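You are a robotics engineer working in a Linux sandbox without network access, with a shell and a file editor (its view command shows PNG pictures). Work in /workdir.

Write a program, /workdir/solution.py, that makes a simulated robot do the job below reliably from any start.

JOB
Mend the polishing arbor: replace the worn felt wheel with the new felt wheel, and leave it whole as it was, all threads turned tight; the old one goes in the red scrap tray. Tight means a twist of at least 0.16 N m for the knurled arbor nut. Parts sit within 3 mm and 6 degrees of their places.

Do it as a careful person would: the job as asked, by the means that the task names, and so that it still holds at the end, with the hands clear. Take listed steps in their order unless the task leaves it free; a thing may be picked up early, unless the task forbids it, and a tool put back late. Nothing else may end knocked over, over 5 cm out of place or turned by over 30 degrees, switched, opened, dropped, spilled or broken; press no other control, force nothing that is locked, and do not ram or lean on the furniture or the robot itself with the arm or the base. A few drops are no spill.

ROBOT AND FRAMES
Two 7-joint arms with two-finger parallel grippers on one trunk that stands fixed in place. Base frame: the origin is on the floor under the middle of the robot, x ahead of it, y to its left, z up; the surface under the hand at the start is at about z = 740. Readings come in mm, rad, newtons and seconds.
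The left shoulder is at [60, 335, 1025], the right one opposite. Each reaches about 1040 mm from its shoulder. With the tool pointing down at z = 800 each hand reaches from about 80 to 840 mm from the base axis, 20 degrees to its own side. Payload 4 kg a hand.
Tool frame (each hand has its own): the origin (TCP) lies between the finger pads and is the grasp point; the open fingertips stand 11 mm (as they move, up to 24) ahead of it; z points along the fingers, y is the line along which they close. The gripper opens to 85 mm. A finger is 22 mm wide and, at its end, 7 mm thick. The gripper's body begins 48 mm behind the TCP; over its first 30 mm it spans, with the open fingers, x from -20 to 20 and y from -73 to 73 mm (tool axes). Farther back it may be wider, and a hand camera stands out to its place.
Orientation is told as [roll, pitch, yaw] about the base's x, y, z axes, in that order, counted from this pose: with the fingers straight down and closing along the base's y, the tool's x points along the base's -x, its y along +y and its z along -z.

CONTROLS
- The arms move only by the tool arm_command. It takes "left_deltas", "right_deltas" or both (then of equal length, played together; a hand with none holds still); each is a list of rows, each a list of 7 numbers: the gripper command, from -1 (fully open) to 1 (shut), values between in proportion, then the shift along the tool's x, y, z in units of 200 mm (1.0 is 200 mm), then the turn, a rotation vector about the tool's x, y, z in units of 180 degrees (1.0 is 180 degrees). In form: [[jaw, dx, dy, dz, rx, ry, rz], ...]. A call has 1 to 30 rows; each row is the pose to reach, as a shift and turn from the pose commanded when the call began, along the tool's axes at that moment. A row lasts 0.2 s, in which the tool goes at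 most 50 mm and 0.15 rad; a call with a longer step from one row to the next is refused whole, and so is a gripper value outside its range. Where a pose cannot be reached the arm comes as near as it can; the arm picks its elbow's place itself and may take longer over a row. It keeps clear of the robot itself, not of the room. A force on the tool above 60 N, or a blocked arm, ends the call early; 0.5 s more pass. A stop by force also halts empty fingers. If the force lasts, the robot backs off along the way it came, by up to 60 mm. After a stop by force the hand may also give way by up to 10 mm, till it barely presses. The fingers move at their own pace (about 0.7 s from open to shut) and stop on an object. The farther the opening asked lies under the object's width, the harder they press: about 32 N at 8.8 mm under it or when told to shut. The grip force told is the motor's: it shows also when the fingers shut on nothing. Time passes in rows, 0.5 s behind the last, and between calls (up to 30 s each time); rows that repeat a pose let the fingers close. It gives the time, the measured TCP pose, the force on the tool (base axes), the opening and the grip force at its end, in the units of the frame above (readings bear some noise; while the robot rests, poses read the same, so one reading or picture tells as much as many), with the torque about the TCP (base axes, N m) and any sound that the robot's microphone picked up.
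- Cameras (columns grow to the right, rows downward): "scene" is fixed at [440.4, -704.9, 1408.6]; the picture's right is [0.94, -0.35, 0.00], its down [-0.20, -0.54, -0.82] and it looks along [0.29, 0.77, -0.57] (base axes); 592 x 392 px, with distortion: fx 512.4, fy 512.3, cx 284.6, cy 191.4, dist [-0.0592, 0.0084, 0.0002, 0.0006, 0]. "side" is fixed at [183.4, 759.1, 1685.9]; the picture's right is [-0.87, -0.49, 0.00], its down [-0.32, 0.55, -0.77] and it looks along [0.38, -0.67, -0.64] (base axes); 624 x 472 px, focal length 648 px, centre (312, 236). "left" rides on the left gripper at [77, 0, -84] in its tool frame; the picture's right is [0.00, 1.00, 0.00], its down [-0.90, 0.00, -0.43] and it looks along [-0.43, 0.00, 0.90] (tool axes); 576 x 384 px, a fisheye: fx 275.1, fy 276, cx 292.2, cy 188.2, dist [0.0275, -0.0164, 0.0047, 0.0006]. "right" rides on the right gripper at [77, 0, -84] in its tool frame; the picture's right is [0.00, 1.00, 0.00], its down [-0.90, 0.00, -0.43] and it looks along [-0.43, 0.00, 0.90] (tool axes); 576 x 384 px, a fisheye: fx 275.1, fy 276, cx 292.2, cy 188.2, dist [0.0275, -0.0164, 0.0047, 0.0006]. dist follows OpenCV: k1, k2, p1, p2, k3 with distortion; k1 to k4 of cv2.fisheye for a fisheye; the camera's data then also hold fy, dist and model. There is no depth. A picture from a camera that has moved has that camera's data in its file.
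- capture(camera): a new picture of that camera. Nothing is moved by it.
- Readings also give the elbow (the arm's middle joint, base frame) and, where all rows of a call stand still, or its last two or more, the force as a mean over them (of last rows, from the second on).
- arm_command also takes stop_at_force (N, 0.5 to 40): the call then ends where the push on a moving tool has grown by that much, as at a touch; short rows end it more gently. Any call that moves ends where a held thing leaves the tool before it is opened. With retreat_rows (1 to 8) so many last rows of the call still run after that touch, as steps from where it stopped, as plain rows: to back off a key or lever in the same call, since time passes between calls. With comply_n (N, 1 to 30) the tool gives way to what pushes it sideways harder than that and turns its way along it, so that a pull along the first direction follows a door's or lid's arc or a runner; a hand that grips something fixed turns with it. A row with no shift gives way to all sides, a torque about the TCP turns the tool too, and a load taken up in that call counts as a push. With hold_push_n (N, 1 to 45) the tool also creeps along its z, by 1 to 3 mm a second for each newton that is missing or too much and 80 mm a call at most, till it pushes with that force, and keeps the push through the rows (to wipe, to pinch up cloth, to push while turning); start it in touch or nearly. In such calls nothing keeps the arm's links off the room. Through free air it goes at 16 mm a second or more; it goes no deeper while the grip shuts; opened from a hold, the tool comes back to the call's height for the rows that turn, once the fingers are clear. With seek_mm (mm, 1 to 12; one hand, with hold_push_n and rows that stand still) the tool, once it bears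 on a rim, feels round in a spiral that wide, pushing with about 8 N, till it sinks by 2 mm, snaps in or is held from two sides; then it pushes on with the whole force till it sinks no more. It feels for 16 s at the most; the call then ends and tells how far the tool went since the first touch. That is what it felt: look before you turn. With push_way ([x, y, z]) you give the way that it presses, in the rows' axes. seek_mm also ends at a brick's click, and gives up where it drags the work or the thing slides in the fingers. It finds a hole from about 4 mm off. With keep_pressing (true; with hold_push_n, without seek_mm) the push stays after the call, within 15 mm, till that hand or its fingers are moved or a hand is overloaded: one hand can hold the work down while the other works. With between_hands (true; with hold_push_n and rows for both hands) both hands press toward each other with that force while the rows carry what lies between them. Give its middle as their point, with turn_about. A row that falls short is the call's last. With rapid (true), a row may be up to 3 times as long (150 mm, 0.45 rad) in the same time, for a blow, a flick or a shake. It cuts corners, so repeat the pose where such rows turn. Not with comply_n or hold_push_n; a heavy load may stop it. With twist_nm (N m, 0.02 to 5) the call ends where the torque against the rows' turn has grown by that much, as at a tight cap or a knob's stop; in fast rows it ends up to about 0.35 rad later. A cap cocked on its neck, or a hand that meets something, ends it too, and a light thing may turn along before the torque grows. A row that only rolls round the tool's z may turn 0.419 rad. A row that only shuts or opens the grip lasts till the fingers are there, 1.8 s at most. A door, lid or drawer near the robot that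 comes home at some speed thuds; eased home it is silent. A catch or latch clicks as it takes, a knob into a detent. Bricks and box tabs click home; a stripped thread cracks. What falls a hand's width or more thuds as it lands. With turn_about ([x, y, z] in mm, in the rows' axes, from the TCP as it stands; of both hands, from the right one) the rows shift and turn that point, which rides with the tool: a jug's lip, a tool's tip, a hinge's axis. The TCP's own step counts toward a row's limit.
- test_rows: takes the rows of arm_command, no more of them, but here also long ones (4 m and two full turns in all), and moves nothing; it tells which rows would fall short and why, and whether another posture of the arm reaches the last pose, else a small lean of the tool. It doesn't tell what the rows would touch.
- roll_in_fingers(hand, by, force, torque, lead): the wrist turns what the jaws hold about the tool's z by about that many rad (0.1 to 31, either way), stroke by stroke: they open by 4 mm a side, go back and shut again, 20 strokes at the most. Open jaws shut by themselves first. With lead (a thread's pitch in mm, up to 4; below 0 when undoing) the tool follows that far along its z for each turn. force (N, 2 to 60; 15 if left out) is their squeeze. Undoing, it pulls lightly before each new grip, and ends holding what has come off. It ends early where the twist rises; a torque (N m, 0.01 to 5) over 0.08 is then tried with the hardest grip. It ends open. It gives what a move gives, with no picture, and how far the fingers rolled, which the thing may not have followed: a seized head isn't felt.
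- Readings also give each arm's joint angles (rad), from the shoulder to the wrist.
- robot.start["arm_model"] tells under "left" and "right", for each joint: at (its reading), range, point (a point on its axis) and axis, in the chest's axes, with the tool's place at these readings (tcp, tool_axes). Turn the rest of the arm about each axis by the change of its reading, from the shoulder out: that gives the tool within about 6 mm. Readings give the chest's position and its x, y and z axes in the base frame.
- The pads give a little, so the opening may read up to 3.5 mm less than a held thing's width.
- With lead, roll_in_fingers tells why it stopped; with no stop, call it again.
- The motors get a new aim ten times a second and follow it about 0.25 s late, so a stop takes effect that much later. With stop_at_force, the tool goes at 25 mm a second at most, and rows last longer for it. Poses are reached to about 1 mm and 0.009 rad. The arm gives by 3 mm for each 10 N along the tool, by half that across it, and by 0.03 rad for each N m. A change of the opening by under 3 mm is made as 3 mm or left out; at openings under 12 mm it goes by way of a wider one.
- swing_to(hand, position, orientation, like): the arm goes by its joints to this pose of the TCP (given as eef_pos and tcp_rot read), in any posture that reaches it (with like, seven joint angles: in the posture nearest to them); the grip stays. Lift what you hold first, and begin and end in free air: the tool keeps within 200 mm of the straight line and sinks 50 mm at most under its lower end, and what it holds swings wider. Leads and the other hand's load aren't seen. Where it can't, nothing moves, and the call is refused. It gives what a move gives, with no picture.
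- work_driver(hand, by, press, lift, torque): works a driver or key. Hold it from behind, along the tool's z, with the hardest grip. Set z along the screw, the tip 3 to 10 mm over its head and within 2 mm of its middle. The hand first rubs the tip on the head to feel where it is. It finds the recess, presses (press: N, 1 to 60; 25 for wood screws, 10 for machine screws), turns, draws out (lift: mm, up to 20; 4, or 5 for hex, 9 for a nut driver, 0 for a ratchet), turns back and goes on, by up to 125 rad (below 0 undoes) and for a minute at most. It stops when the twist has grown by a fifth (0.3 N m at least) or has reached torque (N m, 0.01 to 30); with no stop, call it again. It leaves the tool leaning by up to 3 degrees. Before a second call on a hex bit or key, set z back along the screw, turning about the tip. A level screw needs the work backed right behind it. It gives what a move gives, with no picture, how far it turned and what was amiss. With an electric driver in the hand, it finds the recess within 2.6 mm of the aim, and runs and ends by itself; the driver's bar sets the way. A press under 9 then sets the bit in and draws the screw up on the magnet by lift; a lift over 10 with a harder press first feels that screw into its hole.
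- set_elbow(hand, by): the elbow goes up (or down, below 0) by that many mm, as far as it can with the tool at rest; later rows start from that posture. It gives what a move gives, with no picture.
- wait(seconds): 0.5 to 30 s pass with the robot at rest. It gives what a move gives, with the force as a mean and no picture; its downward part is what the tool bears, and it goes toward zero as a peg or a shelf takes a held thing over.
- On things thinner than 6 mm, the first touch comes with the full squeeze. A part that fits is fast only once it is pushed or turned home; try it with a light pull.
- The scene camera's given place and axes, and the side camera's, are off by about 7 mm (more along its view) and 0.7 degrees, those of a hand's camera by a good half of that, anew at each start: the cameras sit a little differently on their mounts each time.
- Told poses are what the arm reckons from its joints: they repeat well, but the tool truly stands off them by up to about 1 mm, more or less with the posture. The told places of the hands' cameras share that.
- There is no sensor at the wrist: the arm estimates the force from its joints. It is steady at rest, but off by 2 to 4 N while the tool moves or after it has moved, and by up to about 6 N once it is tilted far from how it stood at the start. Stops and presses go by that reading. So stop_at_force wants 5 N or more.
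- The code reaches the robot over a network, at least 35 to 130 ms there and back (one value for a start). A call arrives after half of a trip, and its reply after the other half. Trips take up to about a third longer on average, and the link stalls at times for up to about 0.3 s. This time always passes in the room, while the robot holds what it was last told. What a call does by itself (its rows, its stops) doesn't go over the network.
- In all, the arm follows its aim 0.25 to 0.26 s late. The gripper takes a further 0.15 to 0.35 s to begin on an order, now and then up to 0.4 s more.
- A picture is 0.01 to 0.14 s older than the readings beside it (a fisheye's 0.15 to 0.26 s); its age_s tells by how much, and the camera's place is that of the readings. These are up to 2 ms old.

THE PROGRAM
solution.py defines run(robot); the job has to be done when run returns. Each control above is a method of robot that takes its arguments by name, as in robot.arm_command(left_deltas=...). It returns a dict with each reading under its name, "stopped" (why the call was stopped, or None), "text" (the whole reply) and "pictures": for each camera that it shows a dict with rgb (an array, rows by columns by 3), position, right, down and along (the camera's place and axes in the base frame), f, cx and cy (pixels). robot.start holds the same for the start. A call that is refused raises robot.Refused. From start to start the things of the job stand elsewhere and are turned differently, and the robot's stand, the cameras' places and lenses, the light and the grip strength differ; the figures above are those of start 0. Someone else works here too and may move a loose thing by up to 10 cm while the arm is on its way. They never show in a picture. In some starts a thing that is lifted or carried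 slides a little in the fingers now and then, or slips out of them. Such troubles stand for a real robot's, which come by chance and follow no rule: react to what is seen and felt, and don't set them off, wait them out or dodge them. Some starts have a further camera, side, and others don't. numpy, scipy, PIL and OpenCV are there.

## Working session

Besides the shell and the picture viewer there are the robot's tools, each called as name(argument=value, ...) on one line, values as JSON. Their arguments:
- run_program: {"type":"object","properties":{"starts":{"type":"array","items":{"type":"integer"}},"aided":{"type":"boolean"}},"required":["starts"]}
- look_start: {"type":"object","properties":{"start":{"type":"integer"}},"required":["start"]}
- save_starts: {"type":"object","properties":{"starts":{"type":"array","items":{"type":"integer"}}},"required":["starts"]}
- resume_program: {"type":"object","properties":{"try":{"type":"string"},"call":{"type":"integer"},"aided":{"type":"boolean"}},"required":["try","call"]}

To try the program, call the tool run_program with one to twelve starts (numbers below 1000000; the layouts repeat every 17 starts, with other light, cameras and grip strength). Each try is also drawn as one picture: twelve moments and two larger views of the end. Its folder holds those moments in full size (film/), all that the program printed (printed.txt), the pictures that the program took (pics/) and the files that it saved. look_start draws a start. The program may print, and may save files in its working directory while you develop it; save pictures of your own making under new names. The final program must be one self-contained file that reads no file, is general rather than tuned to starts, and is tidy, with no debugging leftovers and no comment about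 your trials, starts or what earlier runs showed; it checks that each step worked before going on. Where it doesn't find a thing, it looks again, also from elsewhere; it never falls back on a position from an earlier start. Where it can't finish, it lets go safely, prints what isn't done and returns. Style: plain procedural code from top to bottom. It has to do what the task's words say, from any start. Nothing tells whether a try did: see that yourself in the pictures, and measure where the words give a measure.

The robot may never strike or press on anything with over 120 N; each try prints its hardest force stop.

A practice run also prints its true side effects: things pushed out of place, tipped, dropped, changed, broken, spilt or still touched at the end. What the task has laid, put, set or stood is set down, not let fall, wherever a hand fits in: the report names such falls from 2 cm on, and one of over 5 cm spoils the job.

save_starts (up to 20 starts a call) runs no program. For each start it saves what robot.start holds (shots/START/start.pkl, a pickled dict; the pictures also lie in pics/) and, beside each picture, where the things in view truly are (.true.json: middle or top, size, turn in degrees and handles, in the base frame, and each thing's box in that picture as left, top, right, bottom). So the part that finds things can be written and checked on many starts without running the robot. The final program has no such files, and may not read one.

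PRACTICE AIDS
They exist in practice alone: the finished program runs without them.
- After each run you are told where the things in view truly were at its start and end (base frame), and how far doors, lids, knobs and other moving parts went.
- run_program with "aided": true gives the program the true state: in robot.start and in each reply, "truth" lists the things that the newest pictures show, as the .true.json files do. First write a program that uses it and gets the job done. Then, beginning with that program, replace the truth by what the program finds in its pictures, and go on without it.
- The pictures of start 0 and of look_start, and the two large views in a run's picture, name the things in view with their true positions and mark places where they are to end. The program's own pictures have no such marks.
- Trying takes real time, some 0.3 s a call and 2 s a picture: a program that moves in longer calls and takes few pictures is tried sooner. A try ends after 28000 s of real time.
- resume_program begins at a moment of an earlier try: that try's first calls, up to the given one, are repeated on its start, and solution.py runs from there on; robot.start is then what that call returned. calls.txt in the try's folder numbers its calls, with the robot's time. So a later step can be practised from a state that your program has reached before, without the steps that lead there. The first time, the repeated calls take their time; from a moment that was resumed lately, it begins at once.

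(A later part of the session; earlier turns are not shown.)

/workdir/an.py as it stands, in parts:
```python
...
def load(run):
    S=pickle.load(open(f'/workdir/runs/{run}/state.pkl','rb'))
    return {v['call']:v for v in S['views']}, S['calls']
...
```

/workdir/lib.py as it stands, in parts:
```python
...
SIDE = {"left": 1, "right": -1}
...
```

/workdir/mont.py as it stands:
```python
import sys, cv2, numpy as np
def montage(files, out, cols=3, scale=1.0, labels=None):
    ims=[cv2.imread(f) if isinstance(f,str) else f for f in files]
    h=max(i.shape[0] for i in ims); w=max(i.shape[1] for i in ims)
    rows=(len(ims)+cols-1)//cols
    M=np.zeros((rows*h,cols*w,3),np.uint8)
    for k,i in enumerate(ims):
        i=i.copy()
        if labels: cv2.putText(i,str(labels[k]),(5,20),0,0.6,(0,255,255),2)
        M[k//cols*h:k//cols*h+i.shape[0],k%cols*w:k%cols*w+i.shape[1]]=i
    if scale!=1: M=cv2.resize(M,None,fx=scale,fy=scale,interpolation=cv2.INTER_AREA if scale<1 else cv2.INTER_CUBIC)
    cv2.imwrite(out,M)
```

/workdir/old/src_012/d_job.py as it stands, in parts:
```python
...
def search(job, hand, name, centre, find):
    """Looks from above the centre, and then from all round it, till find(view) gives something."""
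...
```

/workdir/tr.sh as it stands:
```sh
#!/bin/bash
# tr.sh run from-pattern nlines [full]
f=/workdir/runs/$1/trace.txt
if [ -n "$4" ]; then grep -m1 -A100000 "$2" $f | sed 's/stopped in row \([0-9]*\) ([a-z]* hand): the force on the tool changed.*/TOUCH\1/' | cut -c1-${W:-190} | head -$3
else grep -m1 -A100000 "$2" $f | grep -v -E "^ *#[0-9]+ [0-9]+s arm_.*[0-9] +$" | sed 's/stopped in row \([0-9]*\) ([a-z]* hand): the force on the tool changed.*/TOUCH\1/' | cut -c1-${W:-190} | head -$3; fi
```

```bash
cd /workdir && cat > drops.py <<'E'
import sys,re,glob
key={'nut':'nut','flange':'flange','cotton wheel':'cotton','spacer':'spacer','worn wheel':'worn','new wheel':'new felt'}
for d in sorted(glob.glob('/workdir/runs/%s*'%sys.argv[1]),key=lambda x:int(x.split('start')[-1])):
    L=open(d+'/trace.txt').read().split('\n'); out=[]; stack={}; cur=None; n=0; ax=None
    for l in L:
        ind=len(l)-len(l.lstrip()); t=l.strip()
        if t.startswith('#'):
            n=t.split()[0]
            if ' capture ' in t and cur:
                for e in t.split(' capture ')[1].split(' | '):
                    m=re.search(r'\[(.*)\] t(\S+)',e)
                    if m and key[cur] in e:
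                        p=[int(float(x)) for x in m.group(1).split(',')]
                        if p[2]<790: out.append('@%d,%d,%d/t%s'%(p[0]-ax[0],p[1]-ax[1],p[2],m.group(2)))
            if 'left the tool' in t: out.append('SLIP'+n)
            if 'passed its limit' in t: out.append('FORCE'+n)
            continue
        if t.startswith('DROP'): out.append('DROP:'+t.split()[1]+n); continue
        if t.startswith('->'):
            fn=stack.get(ind,'').split('(')[0]; r=t[3:]
            if fn=='calibrate' and ax is None and r.startswith('['): ax=[round(float(x)/50)*50 for x in r.strip('[]').split(',')[:2]]
            if fn=='locate': out.append('L(%.2f %d,%d,%d/t%d)'%(best[0],best[1]-ax[0],best[2]-ax[1],best[3],__import__('math').degrees(__import__('math').acos(min(1,abs(best[6]))))))
            if fn in('grip','roll_over','set_down') and r=='False': out.append(fn+'=F')
            continue
        if ' -> ' in t:
            if t.startswith('fit_disc'):
                v=[float(x) for x in re.findall(r'-?[\d.]+',t.split('->')[1])]
                if best is None or v[0]>best[0]: best=v
            continue
        stack[ind]=t
        if t.startswith('locate'): best=None
        if t.startswith('pick_up'): cur=t[8:].split(',')[0]; out.append('p' if out and last==cur else '|'+cur[:4]); last=cur
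        if t.startswith('remove'): last=None
        if t.startswith('lay_flat'): out.append('LAY'+n)
        if t.startswith('roll_over'): out.append('roll')
        if t.startswith('Traceback'): out.append('CRASH')
    print(d.split('/')[-1],ax,' '.join(out)[:int(sys.argv[2]) if len(sys.argv)>2 else 1100],open(d+'/printed.txt').read().strip()[:60])
E
python drops.py 013
```

```text
013_start0 [700, -100] DROP:nut#81 set_down=F DROP:cotton#117 set_down=F DROP:spacer#136 set_down=F |worn @-101,138,747/t0 p @37,249,751/t0 |new  |spac DROP:spacer#254 p @39,131,755/t90 p LAY#277 L(0.47 -150,251,758/t41) grip=F p p LAY#324 L(0.30 -150,250,767/t68) grip=F p grip=F p LAY#362 L(0.30 -150,255,763/t63) grip=F p grip=F p LAY#408 L(0.46 -149,255,758/t45) grip=F p p LAY#452 L(0.46 -147,259,758/t43) grip=F p Stopped: the spacer does not go on the arbor. Not done: fit 
013_start1 [600, -100] SLIP#98 set_down=F DROP:worn#146 set_down=F |worn @-5,-81,753/t166 LAY#157 L(0.57 -4,-80,755/t21) p p @-208,-149,747/t180 |new  DROP:new#255 p L(0.42 40,250,752/t14) LAY#282 L(0.24 -110,49,769/t79) grip=F p L(0.41 39,-85,768/t88) LAY#326 L(0.53 39,-85,768/t88) roll p DROP:new#384 p |spac |cott |flan DROP:flange#485 p |nut p p p The arbor is mended and the worn wheel is in the scrap tray.
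013_start2 [650, -100] DROP:cotton#107 set_down=F DROP:spacer#127 set_down=F DROP:worn#147 set_down=F |worn @-14,-94,752/t169 @-14,-95,752/t169 DROP:worn#176 set_down=F @-27,-83,768/t90 p L(0.34 -22,-82,770/t85) LAY#206 L(0.48 -25,-82,770/t88) DROP:worn#234 set_down=F p @-51,-83,757/t180 LAY#241 L(0.78 -51,-82,758/t16) p p @-179,185,747/t180 DROP:worn#313 p @-79,211,747/t180 @39,249,751/t180 |new  |spac DROP:spacer#383 p @-188,210,755/t90 L(0.43 -185,210,755/t83) LAY#410 L(0.47 -186,210,755/t87) roll p @-180,186,745/t0 |cott LAY#481 L(0.70 -56,77,753/t14) p @-133,-53,747/t0 @-133,-54,747/t0 |flan @-7,-137,745/t0 |nut @-117,42,749/t0 SLIP#575 p @-117,42,748/t0 @-117,41,749/t0 The arbor is mended and the worn wheel is in the scrap tray.
013_start3 [700, -100] DROP:nut#89 set_down=F DROP:flange#107 set_down=F DROP:worn#158 set_down=F |worn @-62,47,753/t167 LAY#169 L(0.54 -60,45,753/t8) p p @-145,120,747/t180 @37,249,751/t180 |new  DROP:new#267 p @136,89,747/t0 |spac @-22,-150,745/t0 DROP:spacer#322 p @-112,140,745/t0 |cott DROP:cotton#369 p @-95,-30,768/t90 L(0.55 -94,-30,767/t89) LAY#395 L(0.65 -94,-30,768/t89) roll p @-150,-70,747/t0 |flan LAY#463 L(0.63 -61,0,751/t24) grip=F p LAY#491 L(0.59 5,-70,755/t39) SLIP#516 p @17,-125,760/t90 LAY#524 L(0.36 21,-123,759/t74) DROP:flange#549 set_down=F p @-27,-132,744/t0 @-27,-132,745/t0 |nut p LAY#590 L(0.70 -61,-1,748/t0) roll roll p @-119,-38,748/t0 @-119,-38,749/t0 The arbor is mended and the worn wheel is in the scrap tray.
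013_start4 [650, -150] DROP:spacer#123 set_down=F DROP:worn#141 set_down=F |worn @-52,135,759/t26 p LAY#186 L(0.40 -46,135,764/t49) Stopped: there is no room to put the worn wheel down. Not do
013_start5 [550, 0] DROP:nut#75 set_down=F DROP:spacer#130 set_down=F |worn Stopped: the left arm cannot get to where it is needed. Not 
013_start6 [650, -150] DROP:nut#80 set_down=F DROP:flange#98 set_down=F DROP:cotton#116 set_down=F DROP:spacer#136 set_down=F |worn p p |new  DROP:new#226 p p DROP:new#262 p DROP:new#290 p LAY#304 L(0.65 -36,62,757/t8) p |spac L(0.33 -84,370,759/t29) LAY#373 L(0.47 -92,382,754/t47) grip=F p LAY#403 L(0.45 -90,375,754/t53) grip=F p p LAY#434 L(0.44 -90,377,754/t45) grip=F p p LAY#469 L(0.46 -91,385,756/t66) SLIP#490 grip=F p p p p p p Stopped: the spacer does not go on the arbor. Not done: fit 
013_start7 [700, -100] DROP:nut#82 set_down=F DROP:spacer#130 set_down=F DROP:worn#152 set_down=F |worn @-120,-103,747/t180 @-197,-71,747/t180 p p |new  DROP:new#246 p LAY#256 L(0.64 17,-74,754/t16) p |spac DROP:spacer#324 p Stopped: the spacer is nowhere to be seen. Not done: fit the
013_start8 [700, -150] DROP:nut#87 set_down=F DROP:cotton#122 set_down=F DROP:worn#158 set_down=F |worn p @-78,-19,747/t180 DROP:worn#215 set_down=F @-118,106,754/t165 p p LAY#229 L(0.44 -116,106,754/t16) p @-215,90,747/t180 DROP:worn#273 p @-141,118,747/t180 @38,249,751/t180 |new  |spac DROP:spacer#348 p @-227,-8,755/t90 p L(0.48 -227,-8,755/t89) LAY#389 L(0.62 -227,-8,755/t89) roll p @-198,-4,745/t180 DROP:spacer#454 p @-25,-93,745/t180 @-24,-93,745/t180 |cott |flan @-86,-187,745/t0 |nut p LAY#557 L(0.19 -123,692,755/t44) grip=F p L(0.19 -268,787,767/t63) LAY#603 L(0.41 -315,778,788/t71) grip=F p L(0.33 -285,785,774/t68) LAY#643 L(0.40 -230,793,757/t68) grip=F p L(0.32 -280,789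,765/t67) LAY#685 L(0.40 -252,790,763/t65) grip=F p L(0.32 -290,779,784/t67) LAY#726 L(0.41 -354,786,772/t67) grip=F p L(0.31 -277,790,760/t65) LAY#769 L(0.41 -395,777,789/t65) grip=F p L(0.35 -544,594,756/t50) LAY#809 L(0.39 -546,594,755/t51) Stopped: the right arm cannot get to where it is needed. Not
013_start12 [650, -100] DROP:spacer#119 set_down=F DROP:worn#138 set_down=F |worn @-831,-10,53/t0 @-831,-9,53/t0 @-831,-10,53/t0 @-831,-9,53/t0 @-831,-10,53/t0 L(0.15 -59,682,762/t40) LAY#169 L(0.46 -86,131,748/t8) DROP:worn#195 set_down=F p p @-831,-9,53/t0 @-831,-10,53/t0 Stopped: the worn wheel is nowhere to be seen. Not done: put
013_start13 [650, 0] DROP:flange#109 set_down=F DROP:spacer#139 set_down=F |worn @-180,87,747/t0 p @39,250,751/t0 |new  |spac DROP:spacer#251 p @-238,-71,745/t180 @-237,-71,745/t180 p @-116,-73,745/t180 DROP:spacer#301 p @-84,-59,745/t180 @-84,-60,745/t180 DROP:spacer#327 p @185,115,755/t90 L(0.16 67,375,758/t83) LAY#354 L(0.29 60,389,767/t84) grip=F p Stopped: the left arm cannot get to where it is needed. Not 
013_start15 [700, -50] DROP:worn#149 set_down=F |worn @-82,-9,756/t20 p p LAY#189 L(0.44 -82,-9,757/t25) DROP:worn#216 set_down=F p @-191,43,747/t180 p LAY#227 L(0.54 -192,42,747/t0) p @-247,56,747/t180 p LAY#265 L(0.63 -248,54,746/t0) p @-212,138,747/t180 @-212,139,747/t180 |new  |spac |cott DROP:cotton#377 p |flan DROP:flange#426 p LAY#434 L(0.58 -55,-68,750/t23) SLIP#455 grip=F p LAY#462 L(0.59 -50,-67,752/t27) grip=F p LAY#496 L(0.59 -51,-64,751/t24) SLIP#517 grip=F p LAY#524 L(0.59 -49,-57,754/t36) p |nut DROP:nut#591 p DROP:nut#621 p p LAY#641 L(0.33 -140,4,752/t30) p p LAY#677 L(0.70 -149,20,749/t14) p LAY#711 L(0.71 -150,25,749/t14) p LAY#740 L(0.69 -150,24,749/t18) p LAY#775 L(0.69 -149,24,749/t14) p LAY#808 L(0.69 -148,22,748/t14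) SLIP#826 set_down=F p LAY#830 L(0.69 -155,8,748/t14) p LAY#866 L(0.69 -150,6,748/t14) Stopped: the nut does not go on the arbor. Not done: fit the
```

```bash
cd /workdir && grep -H DROP runs/013_*/trace.txt | sed 's/runs.013_start//; s/.trace.txt: */ /; s/, 0.0\]$//' | grep -E "nut|flange"; W=170 ./tr.sh 013_start3 "^    lay_flat(nut" 75 1 | grep -v -E "capture|fit_disc|spot_part" | cut -c5-
```

```text
0 DROP nut at [-5.83, -3.99] tilt [0.33, 0.08
1 DROP flange at [-4.43, 3.98] tilt [-0.01, 0.04
13 DROP flange at [-0.61, -0.98] tilt [0.5, -0.53
15 DROP flange at [-6.76, 1.68] tilt [-0.49, -0.16
15 DROP nut at [-27.45, -29.47] tilt [0.0, 0.0
15 DROP nut at [-1.71, 1.48] tilt [0.0, 0.0
3 DROP nut at [-32.01, 2.62] tilt [0.32, -0.23
3 DROP flange at [-8.52, -18.22] tilt [-0.04, -0.28
3 DROP flange at [-45.66, -139.01] tilt [0.0, 0.0
5 DROP nut at [-14.53, 13.28] tilt [0.0, 0.0
6 DROP nut at [-33.86, 3.02] tilt [0.44, -0.45
6 DROP flange at [-3.45, 72.04] tilt [0.0, 0.0
7 DROP nut at [-30.62, -28.77] tilt [-0.25, 0.23
8 DROP nut at [-11.69, 4.67] tilt [0.02, -0.71
lay_flat(nut, right)
  #591 1294s arm_ r [633.9, 66.0, 925.2] [-0.002, 0.0, -0.004] F[0.3, -0.9, 0.6] Tz-0.01 o52.1 g0.1   
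  #593 1296s arm_ r [568.5, -1.6, 925.1] [0.005, 0.002, 0.005] F[1.4, 1.2, 0.0] Tz0.03 o52.1 g0.1   
  #595 1299s arm_ r [668.7, -100.6, 924.7] [-0.002, -0.001, -0.002] F[-0.2, 0.5, 0.2] Tz0.08 o52.1 g0.0   
  #597 1301s arm_ r [567.8, -200.5, 925.4] [0.0, -0.003, -0.002] F[1.2, 0.2, 0.9] Tz0.05 o52.1 g0.2   
  #599 1304s arm_ r [638.9, -270.6, 924.2] [-0.005, 0.005, 0.0] F[-0.2, 0.5, 0.7] Tz0.05 o52.1 g0.0   
  locate(nut)
  -> [0.1, 0.0, 1.0]
  plan_grip(nut, right, [0.1, 0.0, 1.0], 7.38) -> (right,[0.0, -0.6, -0.0])
  #601 1308s arm_ r [629.3, -101.8, 925.8] [0.0, 0.0, -0.002] F[-0.6, -0.8, 1.6] Tz0.07 o52.1 g0.1   
  #602 1310s arm_ r [629.1, -100.2, 926.0] [0.005, -0.602, -0.001] F[-5.5, -0.5, -0.9] Tz-0.04 o52.1 g0.1   
  #603 1316s arm_ r [628.5, -100.9, 807.8] [0.003, -0.601, -0.002] F[-4.9, 1.1, 0.3] Tz0.01 o52.1 g0.1 {'stop_at_force': '14.00'}  
  grip(right, nut, [638.6, -101.01, 748.43], [0.0, -0.6, -0.0], 7.38)
    #604 1318s arm_ r [629.7, -100.3, 789.5] [0.0, -0.595, 0.002] F[-5.2, -0.1, 0.3] Tz0.04 o52.1 g0.1 {'stop_at_force': '14.00'}  
    #605 1319s arm_ r [629.2, -101.7, 789.5] [-0.003, -0.604, 0.002] F[-5.9, 0.5, 0.4] Tz0.05 o52.1 g0.1 {'stop_at_force': '14.00'}  
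    #606 1320s arm_ r [629.1, -101.4, 789.1] [0.005, -0.599, -0.003] F[-4.2, 0.6, 0.9] Tz0.06 o52.1 g0.0 {'stop_at_force': '14.00'}  
    #607 1322s arm_ r [629.0, -101.1, 767.8] [-0.004, -0.602, 0.002] F[-4.4, 0.8, 2.0] Tz0.13 o52.1 g0.1 {'stop_at_force': '8'}  
    #608 1324s arm_ r [629.6, -101.1, 767.8] [-0.004, -0.602, 0.002] F[-4.0, 0.7, 0.9] Tz-0.04 o33.6 g28.9   
  -> True
  #609 1326s arm_ r [629.7, -100.5, 778.2] [-0.004, -0.602, 0.002] F[-4.3, 1.2, -0.8] Tz-0.16 o33.6 g29.0 {'stop_at_force': '14.00'}  
  #610 1327s arm_ r [616.0, -100.8, 778.9] [-0.004, -0.602, 0.002] F[-4.3, 1.1, 1.3] Tz-0.04 o33.6 g28.9 {'stop_at_force': '14.00'}  
  set_down(right, nut, right, 5.75)
    plan_parking(right, nut, right) -> [582.0, -138.0, 740.0]
    #611 1329s arm_ r [616.0, -102.4, 923.8] [-0.002, -0.6, 0.0] F[-4.5, 0.5, -0.4] Tz0.03 o33.6 g28.5   
    #612 1331s arm_ r [615.7, -99.5, 925.9] [0.004, 0.003, 0.005] F[0.3, 0.8, -0.4] Tz0.09 o33.6 g28.7   
    #613 1334s arm_ r [578.9, -129.2, 924.9] [0.002, 0.0, -1.201] F[-0.2, -0.9, -0.2] Tz-0.11 o33.6 g28.9   
    #614 1336s arm_ r [578.1, -127.9, 925.1] [-0.005, -0.662, -1.195] F[-3.3, 1.5, -2.6] Tz0.22 o33.6 g28.7   
    plan_parking(right, nut, right) -> [582.0, -138.0, 740.0]
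    #616 1343s arm_ r [578.2, -129.6, 786.1] [0.004, -0.66, -1.202] F[-3.8, 2.0, -0.5] Tz0.14 o33.6 g28.6 {'stop_at_force': '14.00'}  
    lower(right, [578.19, -128.63, 764.56], [0.0, -0.66, -1.2])
      #617 1345s arm_ r [578.6, -128.9, 767.5] [0.004, -0.66, -1.202] F[-2.8, 1.3, 1.3] Tz0.3 o33.6 g29.1 {'stop_at_force': '6'} STOP TOUCH10
      #618 1346s arm_ r [578.4, -128.8, 767.4] [0.004, -0.66, -1.202] F[-3.2, 2.3, 1.7] Tz0.26 o33.6 g29.3 {'stop_at_force': '6'} STOP TOUCH3
    -> 2.84
  -> True
  roll_over(right, nut)
    #619 1348s arm_ r [578.5, -128.8, 767.5] [-0.009, -0.662, -1.196] F[-3.2, 2.2, 1.5] Tz0.28 o42.0 g0.1   
    #620 1349s arm_ r [578.8, -128.4, 775.1] [-0.007, -0.662, -1.196] F[-3.8, 0.1, -1.1] Tz0.18 o42.0 g0.0   
    #621 1353s arm_ r [586.3, -150.5, 774.6] [0.005, 0.913, -1.199] F[2.0, 1.4, 0.7] Tz0.25 o42.0 g0.1   
    grip(right, nut, [582.0, -138.0, 745.75], [0.0, 0.91, -1.2], 5.75)
      #622 1354s arm_ r [586.2, -149.9, 786.2] [0.005, 0.911, -1.199] F[2.0, 0.0, -0.1] Tz0.23 o42.0 g0.1 {'stop_at_force': '14.00'}  
      #623 1356s arm_ r [586.9, -150.8, 786.2] [-0.01, 0.909, -1.212] F[1.5, 0.9, 0.0] Tz0.16 o42.0 g0.1 {'stop_at_force': '14.00'}  
      #624 1357s arm_ r [586.6, -149.9, 785.0] [0.005, 0.911, -1.199] F[2.3, 1.3, 1.0] Tz0.41 o42.0 g0.1 {'stop_at_force': '14.00'}  
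      #625 1359s arm_ r [587.0, -150.3, 765.0] [0.003, 0.911, -1.201] F[1.3, 0.4, 2.9] Tz0.27 o42.0 g0.0 {'stop_at_force': '8'}  
      #626 1361s arm_ r [586.9, -150.4, 765.2] [0.005, 0.911, -1.199] F[1.7, 0.0, 1.9] Tz0.35 o33.6 g30.2   
    -> True
    #627 1362s arm_ r [586.7, -149.9, 795.4] [0.003, 0.911, -1.201] F[1.4, 0.5, -0.3] Tz0.09 o33.6 g29.8   
    #628 1366s arm_ r [575.5, -119.7, 792.3] [-0.003, -0.663, -1.197] F[-3.4, 1.1, -1.3] Tz0.31 o33.6 g30.3   
    lower(right, [575.15, -119.79, 770.33], [0.0, -0.66, -1.2])
      #629 1368s arm_ r [574.6, -120.1, 770.1] [-0.005, -0.663, -1.197] F[-3.5, 1.0, 1.9] Tz0.29 o33.6 g29.1 {'stop_at_force': '6'} STOP TOUCH10
    -> -0.23
  -> True
  roll_over(right, nut)
    #630 1370s arm_ r [574.6, -120.2, 770.2] [-0.005, -0.663, -1.197] F[-3.2, 1.2, 1.8] Tz0.3 o42.0 g0.1   
    #631 1371s arm_ r [574.8, -119.8, 778.1] [-0.005, -0.662, -1.197] F[-4.3, 0.5, -1.0] Tz0.24 o42.0 g0.1   
    #632 1375s arm_ r [586.9, -150.3, 777.0] [0.01, 0.913, -1.189] F[1.7, 1.0, 2.2] Tz0.13 o42.0 g0.1   
    grip(right, nut, [582.0, -138.0, 757.0], [0.0, 0.91, -1.2], 17.00)
      #633 1376s arm_ r [586.9, -150.4, 788.7] [-0.003, 0.911, -1.201] F[1.2, -0.5, 0.0] Tz-0.02 o42.0 g0.1 {'stop_at_force': '14.00'}  
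      #634 1378s arm_ r [586.8, -150.2, 766.8] [-0.003, 0.911, -1.201] F[1.8, 0.9, 2.9] Tz0.31 o42.0 g0.0 {'stop_at_force': '8'}  
      #635 1380s arm_ r [586.6, -150.2, 766.8] [-0.005, 0.911, -1.201] F[2.0, 0.9, 3.8] Tz0.45 o33.2 g28.9   
    -> True
    #636 1381s arm_ r [586.8, -150.5, 796.7] [-0.003, 0.909, -1.2] F[0.7, 0.5, -1.7] Tz-0.05 o33.2 g28.8   
```

```bash
cd /workdir && W=150 ./tr.sh 013_start3 "#636 " 16 1 | grep -v -E "fit_disc|spot_part" | cut -c5-; echo; W=175 ./tr.sh 013_start15 "#446 " 22 1 | grep -v -E "fit_disc|spot_part" | cut -c5-; echo;  W=175 ./tr.sh 013_start3 "#505 " 22 1 | grep -v -E "fit_disc|spot_part" | cut -c5-; grep -c thud runs/013_*/trace.txt | tr '\n' ' '; W=150 ./tr.sh 013_start1 "DROP flange" 12 0
```

```text
    #636 1381s arm_ r [586.8, -150.5, 796.7] [-0.003, 0.909, -1.2] F[0.7, 0.5, -1.7] Tz-0.05 o33.2 g28.8   
    #637 1385s arm_ r [578.1, -128.4, 780.5] [0.005, -0.658, -1.199] F[-3.2, 0.7, -1.3] Tz0.2 o33.2 g28.5   
    lower(right, [578.23, -128.95, 758.79], [0.0, -0.66, -1.2])
      #638 1387s arm_ r [578.3, -128.5, 765.1] [0.0, -0.663, -1.197] F[-3.3, 0.4, 0.4] Tz0.42 o33.2 g28.5 {'stop_at_force': '6'} STOP TOUCH8
      #639 1388s arm_ r [578.2, -128.4, 765.1] [0.0, -0.663, -1.195] F[-3.5, 0.5, 0.5] Tz0.4 o33.2 g28.4 {'stop_at_force': '6'} STOP TOUCH3
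    -> 6.31
  -> True
  let_go(right, nut)
    #640 1390s arm_ r [578.2, -128.5, 765.1] [0.0, -0.663, -1.195] F[-3.2, -0.3, 0.4] Tz0.42 o50.4 g0.1   
    #641 1391s arm_ r [577.8, -129.4, 785.8] [0.0, -0.662, -1.197] F[-3.4, 0.3, -0.4] Tz0.34 o50.4 g0.1   
    #642 1393s arm_ r [578.1, -128.9, 924.7] [-0.002, -0.662, -1.196] F[-2.1, 0.3, -0.7] Tz0.03 o50.4 g0.0   
ck_up(nut, right)
find_part(right, nut)
  #643 1395s arm_ r [578.8, -129.2, 925.1] [0.0, 0.0, -1.192] F[-1.4, 0.4, 0.4] Tz0.0 o50.4 g0.0   
  #644 1398s arm_ r [581.6, -137.6, 924.1] [0.002, -0.002, -0.007] F[-0.5, 1.2, -0.3] Tz0.03 o50.4 g0.0   
  #645 capture right knurled arbor nut [581.0, -138.0, 748.0] t0

  #446 1032s arm_ r [644.4, -121.4, 926.5] [0.007, 0.148, -1.496] F[-1.5, -0.5, 2.1] Tz0.09 o58.0 g0.0   
  #447 1038s arm_ r [644.0, -121.2, 805.1] [0.0, 0.148, -1.504] F[-1.5, 1.3, 2.8] Tz0.22 o58.0 g0.0 {'stop_at_force': '14.00'}  
  grip(right, flange, [644.37, -118.73, 750.82], [0.0, 0.15, -1.5], 11.81)
    #448 1040s arm_ r [644.5, -120.6, 780.0] [0.0, 0.148, -1.503] F[-1.1, 0.1, 1.6] Tz0.03 o58.0 g0.1 {'stop_at_force': '14.00'}  
    #449 1041s arm_ r [644.3, -121.0, 768.7] [-0.002, 0.155, -1.496] F[-2.1, 0.1, 4.8] Tz-0.07 o58.0 g0.4 {'stop_at_force': '8'}  
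    #450 1042s arm_ r [645.8, -120.7, 768.1] [0.003, 0.155, -1.496] F[-3.0, -0.9, 7.8] Tz-0.08 o58.3 g1.0 {'stop_at_force': '14.00'}  
    #451 1044s arm_ r [645.0, -120.4, 768.1] [0.009, 0.145, -1.504] F[-0.4, 0.7, 7.9] Tz-0.07 o58.7 g1.9 {'stop_at_force': '14.00'}  
    #452 1045s arm_ r [646.5, -120.7, 767.9] [0.007, 0.15, -1.496] F[-0.6, 2.3, 9.8] Tz-0.24 o58.7 g1.9 {'stop_at_force': '14.00'}  
    #453 1046s arm_ r [645.0, -121.1, 768.1] [0.004, 0.157, -1.495] F[0.0, 2.5, 12.4] Tz-0.09 o58.7 g2.9 {'stop_at_force': '14.00'}  
    #454 1047s arm_ r [644.5, -120.8, 768.2] [0.002, 0.152, -1.504] F[0.9, 0.9, 14.6] Tz0.07 o59.3 g4.0 {'stop_at_force': '14.00'}  
    #455 1050s arm_ r [643.4, -122.0, 773.4] [-0.016, 0.143, -1.513] F[-0.9, -0.9, 3.4] Tz0.04 o26.4 g1.2  STOP stopped in row 3 (right hand): the held thing left the tool
    let_go(right, flange)
      #456 1051s arm_ r [643.6, -122.2, 772.2] [-0.016, 0.143, -1.512] F[0.2, 0.2, 1.1] Tz-0.15 o56.4 g0.0   
      #457 1052s arm_ r [643.7, -121.9, 792.8] [-0.015, 0.143, -1.513] F[-0.9, 0.1, 1.2] Tz0.14 o56.4 g0.0   
      #458 1053s arm_ r [643.2, -122.2, 925.8] [-0.016, 0.145, -1.512] F[0.4, 1.3, 2.3] Tz-0.16 o56.4 g0.0   
  -> False
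  #459 1054s arm_ r [643.5, -122.2, 924.5] [-0.015, 0.143, -1.512] F[-0.2, 1.6, 1.8] Tz0.01 o56.4 g0.0   
ck_up(flange, right)
find_part(right, flange)
  #460 1055s arm_ r [643.6, -122.1, 925.5] [0.004, 0.004, -1.513] F[0.0, -0.3, 2.0] Tz-0.09 o56.4 g0.0   
  #461 1058s arm_ r [644.2, -119.0, 924.2] [-0.006, 0.005, -0.002] F[-1.9, -0.4, 1.4] Tz-0.07 o56.4 g0.0   
  #462 capture right 

  #505 1142s arm_ r [707.3, -175.8, 925.0] [-0.002, -0.351, 1.932] F[-0.7, 0.3, 1.5] Tz-0.02 o56.3 g0.0   
  #506 1148s arm_ r [707.4, -175.3, 810.7] [-0.002, -0.351, 1.934] F[1.8, -0.6, 1.2] Tz0.23 o56.3 g0.1 {'stop_at_force': '14.00'}  
  grip(right, flange, [705.61, -170.51, 755.15], [0.0, -0.35, -4.35], 16.15)
    #507 1150s arm_ r [707.7, -175.5, 782.9] [-0.002, -0.351, 1.934] F[0.4, -0.2, 1.5] Tz0.14 o56.3 g0.0 {'stop_at_force': '14.00'}  
    #508 1152s arm_ r [708.0, -175.2, 772.0] [0.004, -0.349, 1.93] F[0.5, -0.4, 4.9] Tz0.01 o56.3 g0.5 {'stop_at_force': '8'}  
    #509 1153s arm_ r [707.8, -175.3, 771.7] [-0.004, -0.349, 1.935] F[0.8, 0.7, 6.5] Tz0.03 o56.7 g0.2 {'stop_at_force': '14.00'}  
    #510 1155s arm_ r [708.0, -175.3, 771.2] [-0.01, -0.349, 1.937] F[1.2, 0.5, 9.0] Tz0.09 o56.7 g1.6 {'stop_at_force': '14.00'}  
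    #511 1156s arm_ r [708.9, -175.0, 771.2] [-0.001, -0.349, 1.937] F[0.0, 0.7, 9.1] Tz0.02 o57.0 g1.9 {'stop_at_force': '14.00'}  
    #512 1157s arm_ r [707.3, -175.8, 771.5] [-0.004, -0.354, 1.934] F[1.3, 0.0, 10.2] Tz0.03 o56.7 g1.5 {'stop_at_force': '14.00'}  
    #513 1158s arm_ r [708.2, -175.6, 771.0] [-0.005, -0.351, 1.936] F[0.8, 0.5, 11.0] Tz-0.02 o57.0 g2.0 {'stop_at_force': '14.00'}  
    #514 1160s arm_ r [709.9, -176.7, 772.9] [0.005, -0.344, 1.932] F[3.1, 0.4, 12.0] Tz0.05 o40.9 g31.6   
  -> True
  #515 1162s arm_ r [705.1, -177.7, 773.1] [0.023, -0.345, 1.925] F[-0.1, -1.9, 0.1] Tz-0.04 o40.9 g31.1 {'stop_at_force': '14.00'}  
  #516 1163s arm_ r [706.1, -188.8, 773.3] [0.0, -0.356, 1.932] F[0.5, 0.1, 0.4] Tz-0.04 o30.1 g0.0 {'stop_at_force': '14.00'} STOP stopped in row 1 (right hand): the held
  #517 1164s arm_ r [706.6, -189.2, 925.8] [0.0, -0.354, 1.932] F[0.1, -0.2, 0.8] Tz-0.16 o56.0 g0.0   
ck_up(flange, right)
find_part(right, flange)
  #518 1166s arm_ r [706.3, -189.1, 925.2] [-0.004, 0.0, 1.929] F[-0.4, -0.7, -0.4] Tz0.01 o56.0 g0.0   
  #519 1171s arm_ r [706.2, -189.2, 925.2] [-0.007, 0.002, -1.63] F[0.6, 1.4, 0.2] Tz-0.13 o56.3 g0.0   
  #520 1174s arm_ r [706.0, -188.1, 925.1] [-0.002, -0.002, -0.002] F[0.5, 1.0, 0.5] Tz0.04 o56.0 g0.1   
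  #521 capture right arbor flange [717.0, -225.0, 760.0] t90
runs/013_start0/trace.txt:2 runs/013_start1/trace.txt:2 runs/013_start12/trace.txt:3 runs/013_start13/trace.txt:4 runs/013_start15/trace.txt:6 runs/013_start2/trace.txt:5 runs/013_start3/trace.txt:6 runs/013_start4/trace.txt:2 runs/013_start5/trace.txt:2 runs/013_start6/trace.txt:5 runs/013_start7/trace.txt:5 runs/013_start8/trace.txt:7       DROP flange at [-4.43, 3.98] tilt [-0.01, 0.04, 0.0]
      #486 1131s wait r [595.2, -95.8, 937.6] [0.004, 0.005, 0.007] F[1.3, -2.6, -0.1] Tz-0.05 o30.1 g0.2 {'seconds': '0.50'}  
    -> False
    #487 1132s arm_ r [595.2, -95.8, 937.6] [0.004, 0.005, 0.007] F[1.2, -2.6, -0.1] Tz-0.04 o30.1 g0.0   
  -> False
  #488 1133s arm_ r [595.2, -95.7, 937.6] [0.004, 0.005, 0.007] F[1.2, -2.6, -0.1] Tz-0.04 o56.0 g0.1   
  feel_height(flange)
    #489 1134s arm_ r [600.1, -100.5, 925.2] [0.002, -0.004, 0.007] F[0.2, -0.4, 0.1] Tz0.05 o18.0 g0.1   
    lower(right, [600.12, -100.3, 894.13], [0.0, 0.0, 0.01])
      #490 1138s arm_ r [601.1, -100.7, 887.5] [0.002, -0.002, 0.007] F[2.9, -0.5, 3.0] Tz0.04 o18.0 g0.2 {'stop_at_force': '6'}  
    -> -6.63
    #491 1138s arm_ r [600.4, -101.0, 925.0] [0.002, -0.004, 0.007] F[2.2, 0.0, -0.6] Tz-0.09 o18.0 g0.0   
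```

```bash
cd /workdir && W=150 ./tr.sh 013_start5 "^scrap" 14 1; tail -12 runs/013_start13/trace.txt | cut -c1-150; ls runs/013_start1/film runs/013_start1 | head -30; cat > t12.py <<'E'
from an import *
for r in ('013_start1','013_start15'):
    V,C=load(r)
    print(r,[(k,len(v['truth'] or [])) for k,v in V.items()][::4])
E
python t12.py
```

```text
scrap(left)
  pick_up(worn wheel, left)
    find_part(left, worn wheel)
      #150 478s arm_ r [380.3, -380.4, 1059.5] [0.002, 0.002, 0.0] F[-0.6, -0.6, 1.0] Tz-0.01 o84.7 g0.1   
      #151 481s arm_ l [470.3, 51.1, 1059.8] [0.002, 0.004, -0.007] F[-0.9, -1.1, 1.5] Tz0.3 o85.2 g0.1   
      #152 481s arm_ l [471.4, 50.4, 1059.2] [0.002, -0.003, 0.002] F[-0.5, -0.4, 1.4] Tz0.34 o85.2 g0.1   
#153 484s arm_ l [380.0, 380.7, 1058.5] [-0.003, 0.003, 0.002] F[0.5, -1.5, 0.3] Tz0.23 o85.2 g0.0   
real 532 s {'arm_command': '235.27', 'capture': '21.89', 'roll_in_fingers': '264.24', 'wait': '4.54'}
  pick_up(spacer, right)
    find_part(right, spacer)
      #375 876s arm_ l [711.3, 389.8, 924.9] [-0.001, 0.0, 0.002] F[2.3, 1.6, -3.1] Tz-0.08 o46.0 g0.2   
      #376 capture left 
      spot_part(spacer, [711.3, 389.8, 924.9], 260, 750.00) -> None
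      #377 878s arm_ l [700.4, 388.2, 1060.1] [0.002, -0.004, 0.0] F[1.3, -0.7, -1.3] Tz-0.05 o46.0 g0.1   
      #378 880s arm_ l [702.2, 280.7, 1060.1] [0.0, 0.009, -0.002] F[2.3, 0.2, -0.3] Tz-0.09 o46.0 g0.0   
      #379 capture left 
      spot_part(spacer, [702.2, 280.7, 1060.1], 260, 750.00) -> None
      #380 882s arm_ l [693.5, 425.2, 1059.4] [0.0, -0.01, 0.0] F[2.4, -0.3, -0.1] Tz-0.05 o46.0 g0.0   
#381 885s arm_ l [379.4, 378.5, 1059.9] [0.002, 0.002, 0.003] F[3.9, 0.2, -0.4] Tz-0.05 o84.9 g0.1   
real 1021 s {'arm_command': '592.39', 'capture': '66.34', 'roll_in_fingers': '315.19', 'wait': '11.50'}
runs/013_start1:
calls.txt
film
film.png
pics
printed.txt
solution.py
state.pkl
trace.txt

runs/013_start1/film:
00_0s.png
01_23s.png
02_51s.png
03_116s.png
04_288s.png
05_401s.png
06_524s.png
07_652s.png
08_803s.png
09_993s.png
10_1293s.png
11_1542s.png
013_start1 [(4, 10), (13, 11), (22, 11), (30, 11), (39, 10), (125, 11), (165, 13), (189, 0), (201, 0), (209, 0), (221, 0), (240, 0), (268, 0), (276, 0), (286, 0), (296, 0), (316, 0), (324, 0), (333, 0), (368, 0), (396, 0), (420, 0), (446, 0), (469, 0), (505, 0), (532, 0), (553, 0), (561, 0), (580, 0)]
013_start15 [(4, 7), (13, 9), (22, 11), (30, 9), (79, 9), (160, 13), (170, 13), (178, 11), (186, 13), (195, 13), (224, 13), (233, 11), (260, 11), (270, 9), (287, 13), (304, 14), (323, 0), (347, 0), (369, 0), (401, 0), (434, 0), (442, 0), (466, 0), (496, 0), (504, 0), (528, 0), (547, 0), (568, 0), (600, 0), (641, 0), (649, 0), (674, 0), (683, 0), (711, 0), (719, 0), (742, 0), (750, 0), (779, 0), (798, 0), (814, 0), (832, 0), (840, 0), (870, 0), (886, 0)]
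```

View /workdir/runs/013_start1/film.png

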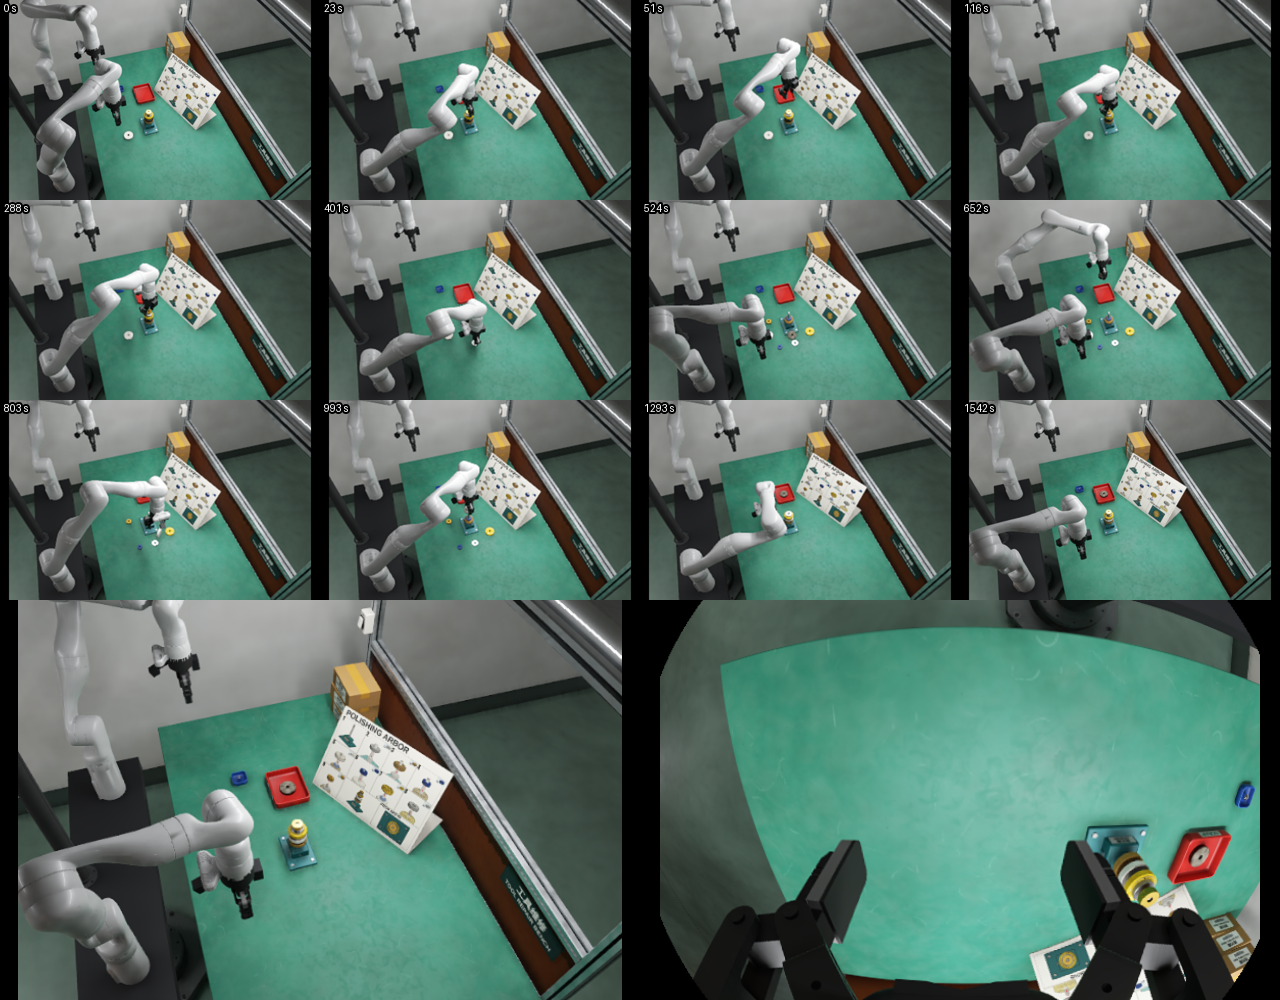

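```bash
cd /workdir && cat > t12.py <<'E'
from an import *
for r,ks in (('013_start5',(4,6,151,152)),('013_start13',(378,380))):
    V,C=load(r)
    for k in ks:
        n,kw,rep=C[k-1]; h='left'
        print(r,k,n,{a:np.round(b[-1],3).tolist() for a,b in kw.items() if 'deltas' in a},rep['left_eef_pos'],rep['left_joint angles'],rep['left_elbow'],[l for l in rep['text'].split('\n') if not l.startswith(('left','right','chest','t:'))])
S=pickle.load(open('runs/013_start5/state.pkl','rb'))
j=pickle.loads(list(S['snaps'].values())[-1][1]); print(j['places'])
E
python t12.py; grep -n "plan_parking" runs/013_start5/trace.txt | tail -2
```

```text
233:      plan_parking(right, worn wheel, left) -> [534.0, -138.0, 740.0]
237:      plan_parking(right, worn wheel, left) -> [534.0, -138.0, 740.0]Traceback (most recent call last):
  File "/workdir/t12.py", line 6, in <module>
    print(r,k,n,{a:np.round(b[-1],3).tolist() for a,b in kw.items() if 'deltas' in a},rep['left_eef_pos'],rep['left_joint angles'],rep['left_elbow'],[l for l in rep['text'].split('\n') if not l.startswith(('left','right','chest','t:'))])
                                                                                      ~~~^^^^^^^^^^^^^^^^
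KeyError: 'left_eef_pos'
```

```bash
cd /workdir && sed -i 's/(4,6,151,152)/(151,152)/' t12.py && python t12.py
```

```text
013_start5 151 arm_command {'left_deltas': [-1.0, -0.698, -2.5, 0.008, -0.001, -0.0, -0.003]} [470.3, 51.1, 1059.8] [3.065, -0.833, 1.637, 1.251, 0.843, 1.74, 1.937] [366.9, 341.9, 1313.2] []
013_start5 152 arm_command {'left_deltas': [-1.0, -0.328, -0.945, 0.671, 0.001, -0.001, -0.002]} [471.4, 50.4, 1059.2] [3.065, -0.829, 1.641, 1.255, 0.846, 1.731, 1.927] [365.9, 341.0, 1313.9] []
013_start13 378 arm_command {'left_deltas': [-0.082, -0.006, -0.54, -0.001, 0.001, 0.001, 0.0]} [702.2, 280.7, 1060.1] [0.023, 1.101, -1.63, 0.15, 1.55, 2.051, 2.951] [432.9, 334.1, 1221.0] []
013_start13 380 arm_command {'left_deltas': [-0.082, 0.044, 0.831, 0.001, 0.0, -0.003, -0.001]} [693.5, 425.2, 1059.4] [-0.283, 1.114, -1.74, 0.321, 1.576, 2.047, 3.063] [416.0, 447.0, 1216.1] []
{'new wheel': array([ 428.46, -190.95,  747.  ]), 'nut': array([535.9,  13. , 740. ]), 'flange': array([438. ,   6. , 744.5]), 'cotton wheel': array([662., -74., 747.]), 'spacer': array([549.9,  -3.8, 740. ]), 'worn wheel': array([ 534., -138.,  747.])}
```

```bash
cd /workdir && cat > t12.py <<'E'
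from an import *
for d in sorted(glob.glob('runs/013_*'),key=lambda x:int(x.split('start')[-1]))+['runs/012_start%d'%k for k in (9,10,11,14,16)]:
    S=pickle.load(open(d+'/state.pkl','rb')); C=[c[2] for c in S['calls'] if 'left_eef_pos' in c[2]]
    out=d[5:]
    for h in ('left','right'):
        J=np.array([c[h+'_joint angles'] for c in C]); P=np.array([c[h+'_eef_pos'] for c in C])
        back=np.linalg.norm(P-[380,380*SIDE[h],1060],axis=1)<3
        Jb=J[back]; Jb=Jb[np.r_[True,np.abs(np.diff(Jb,axis=0)).max(1)>0.05]]
        out+='\n  %s j1 %.1f..%.1f j2 %.2f..%.1f j3 %.1f..%.1f j5 %.1f..%.1f j6max %.2f j7 %.1f..%.1f back %s'%(h[0],J[:,0].min(),J[:,0].max(),J[:,1].min(),J[:,1].max(),J[:,2].min(),J[:,2].max(),J[:,4].min(),J[:,4].max(),J[:,5].max(),J[:,6].min(),J[:,6].max(),np.round(Jb[:3,:3],1).tolist())
    if d.endswith(('t0','t5','t1','t13','t15','t9','t16','t3','t7')): print(out)
V,C=load('013_start5')
for k in (1,3,5): print(C[k-1][2]['left_eef_pos'],C[k-1][2]['left_joint angles'])
print(C[-1][2]['right_joint angles'])
E
python t12.py
```

```text
013_start0
  l j1 -1.3..0.4 j2 0.14..1.3 j3 -1.7..-0.2 j5 0.1..0.8 j6max 1.82 j7 -0.5..3.1 back [[-1.3, 0.2, -1.3], [-1.3, 0.3, -1.4], [-1.3, 0.4, -1.6]]
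  r j1 -1.3..0.7 j2 0.21..1.3 j3 -1.6..-0.2 j5 0.2..0.9 j6max 1.96 j7 -0.9..3.1 back [[-1.3, 0.3, -1.4], [-1.3, 0.2, -1.3], [-1.3, 0.3, -1.5]]
013_start1
  l j1 -1.3..1.0 j2 0.10..1.3 j3 -1.7..-0.0 j5 0.0..0.9 j6max 1.94 j7 -1.2..3.1 back [[-1.3, 0.2, -1.3], [-1.3, 0.6, -1.7], [-1.3, 0.4, -1.6]]
  r j1 -1.3..0.6 j2 0.21..1.4 j3 -1.8..0.2 j5 -0.2..1.3 j6max 2.02 j7 -1.7..3.1 back [[-1.3, 0.6, -1.8], [-1.3, 0.2, -1.3], [-1.3, 0.4, -1.6]]
013_start3
  l j1 -1.3..0.7 j2 0.14..1.3 j3 -1.4..-0.0 j5 0.0..0.7 j6max 1.94 j7 -0.5..3.1 back [[-1.3, 0.2, -1.3], [-1.3, 0.3, -1.4], [-1.3, 0.2, -1.3]]
  r j1 -1.3..0.7 j2 0.21..1.4 j3 -1.6..0.3 j5 -0.4..1.8 j6max 1.96 j7 -1.4..3.1 back [[-1.3, 0.5, -1.6], [-1.3, 0.2, -1.3], [-1.3, 0.2, -1.4]]
013_start5
  l j1 1.8..3.1 j2 -0.88..-0.6 j3 1.1..1.8 j5 0.6..0.8 j6max 1.78 j7 1.9..2.5 back [[1.8, -0.7, 1.2], [2.0, -0.9, 1.1]]
  r j1 -1.3..0.5 j2 0.22..1.2 j3 -1.3..-0.2 j5 0.1..0.7 j6max 1.75 j7 -0.7..3.1 back [[-1.3, 0.2, -1.3]]
013_start7
  l j1 -1.3..0.8 j2 0.12..1.4 j3 -1.5..-0.4 j5 0.1..0.8 j6max 1.94 j7 -1.0..3.1 back [[-1.3, 0.2, -1.3], [-1.3, 0.3, -1.5], [-1.3, 0.4, -1.5]]
  r j1 -1.3..0.7 j2 0.20..1.2 j3 -1.8..-0.3 j5 0.1..1.5 j6max 2.01 j7 -0.5..3.1 back [[-1.3, 0.2, -1.3], [-1.3, 0.4, -1.6], [-1.3, 0.6, -1.8]]
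013_start13
  l j1 -1.3..0.4 j2 0.13..1.4 j3 -1.9..-0.2 j5 0.1..1.6 j6max 2.05 j7 -0.6..3.1 back [[-1.3, 0.2, -1.3], [-1.2, 0.8, -1.9]]
  r j1 -1.3..0.7 j2 0.21..1.2 j3 -1.3..-0.3 j5 0.1..1.2 j6max 1.96 j7 -0.6..3.1 back [[-1.3, 0.2, -1.3]]
013_start15
  l j1 -1.3..0.7 j2 0.12..1.4 j3 -1.9..-0.2 j5 0.0..1.0 j6max 1.95 j7 -1.3..3.1 back [[-1.3, 0.2, -1.3], [-1.3, 0.4, -1.6], [-1.3, 0.5, -1.7]]
  r j1 -1.3..0.7 j2 0.21..1.3 j3 -1.4..0.3 j5 -0.4..0.9 j6max 1.97 j7 -1.6..3.1 back [[-1.3, 0.2, -1.3], [-1.3, 0.3, -1.4], [-1.2, 0.2, -1.3]]
012_start9
  l j1 -1.3..0.5 j2 0.10..1.2 j3 -1.3..0.0 j5 -0.0..0.8 j6max 1.64 j7 -0.6..3.1 back [[-1.3, 0.2, -1.3]]
  r j1 -1.3..0.5 j2 0.21..1.2 j3 -1.4..0.2 j5 -0.2..0.8 j6max 1.88 j7 -1.3..3.1 back [[-1.3, 0.3, -1.4], [-1.3, 0.2, -1.3], [-1.3, 0.3, -1.4]]
012_start16
  l j1 -1.3..0.9 j2 0.16..1.0 j3 -1.3..-0.1 j5 0.1..0.8 j6max 1.62 j7 -1.0..3.1 back [[-1.3, 0.2, -1.3]]
  r j1 -1.3..0.6 j2 0.21..1.0 j3 -1.6..0.3 j5 -0.2..0.9 j6max 1.70 j7 -1.3..3.1 back [[-1.3, 0.4, -1.6], [-1.3, 0.2, -1.3], [-1.3, 0.4, -1.6]]
[455.4, 297.1, 1065.8] [2.267, -0.665, 1.496, 1.583, 0.663, 1.606, 2.377]
[399.4, 260.5, 1060.1] [2.208, -0.588, 1.384, 1.74, 0.579, 1.532, 2.255]
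[600.0, 198.8, 1060.0] [2.873, -0.862, 1.826, 0.99, 0.848, 1.768, 2.44]
[-1.267, 0.216, -1.311, 1.742, 0.213, 1.349, 3.056]
```

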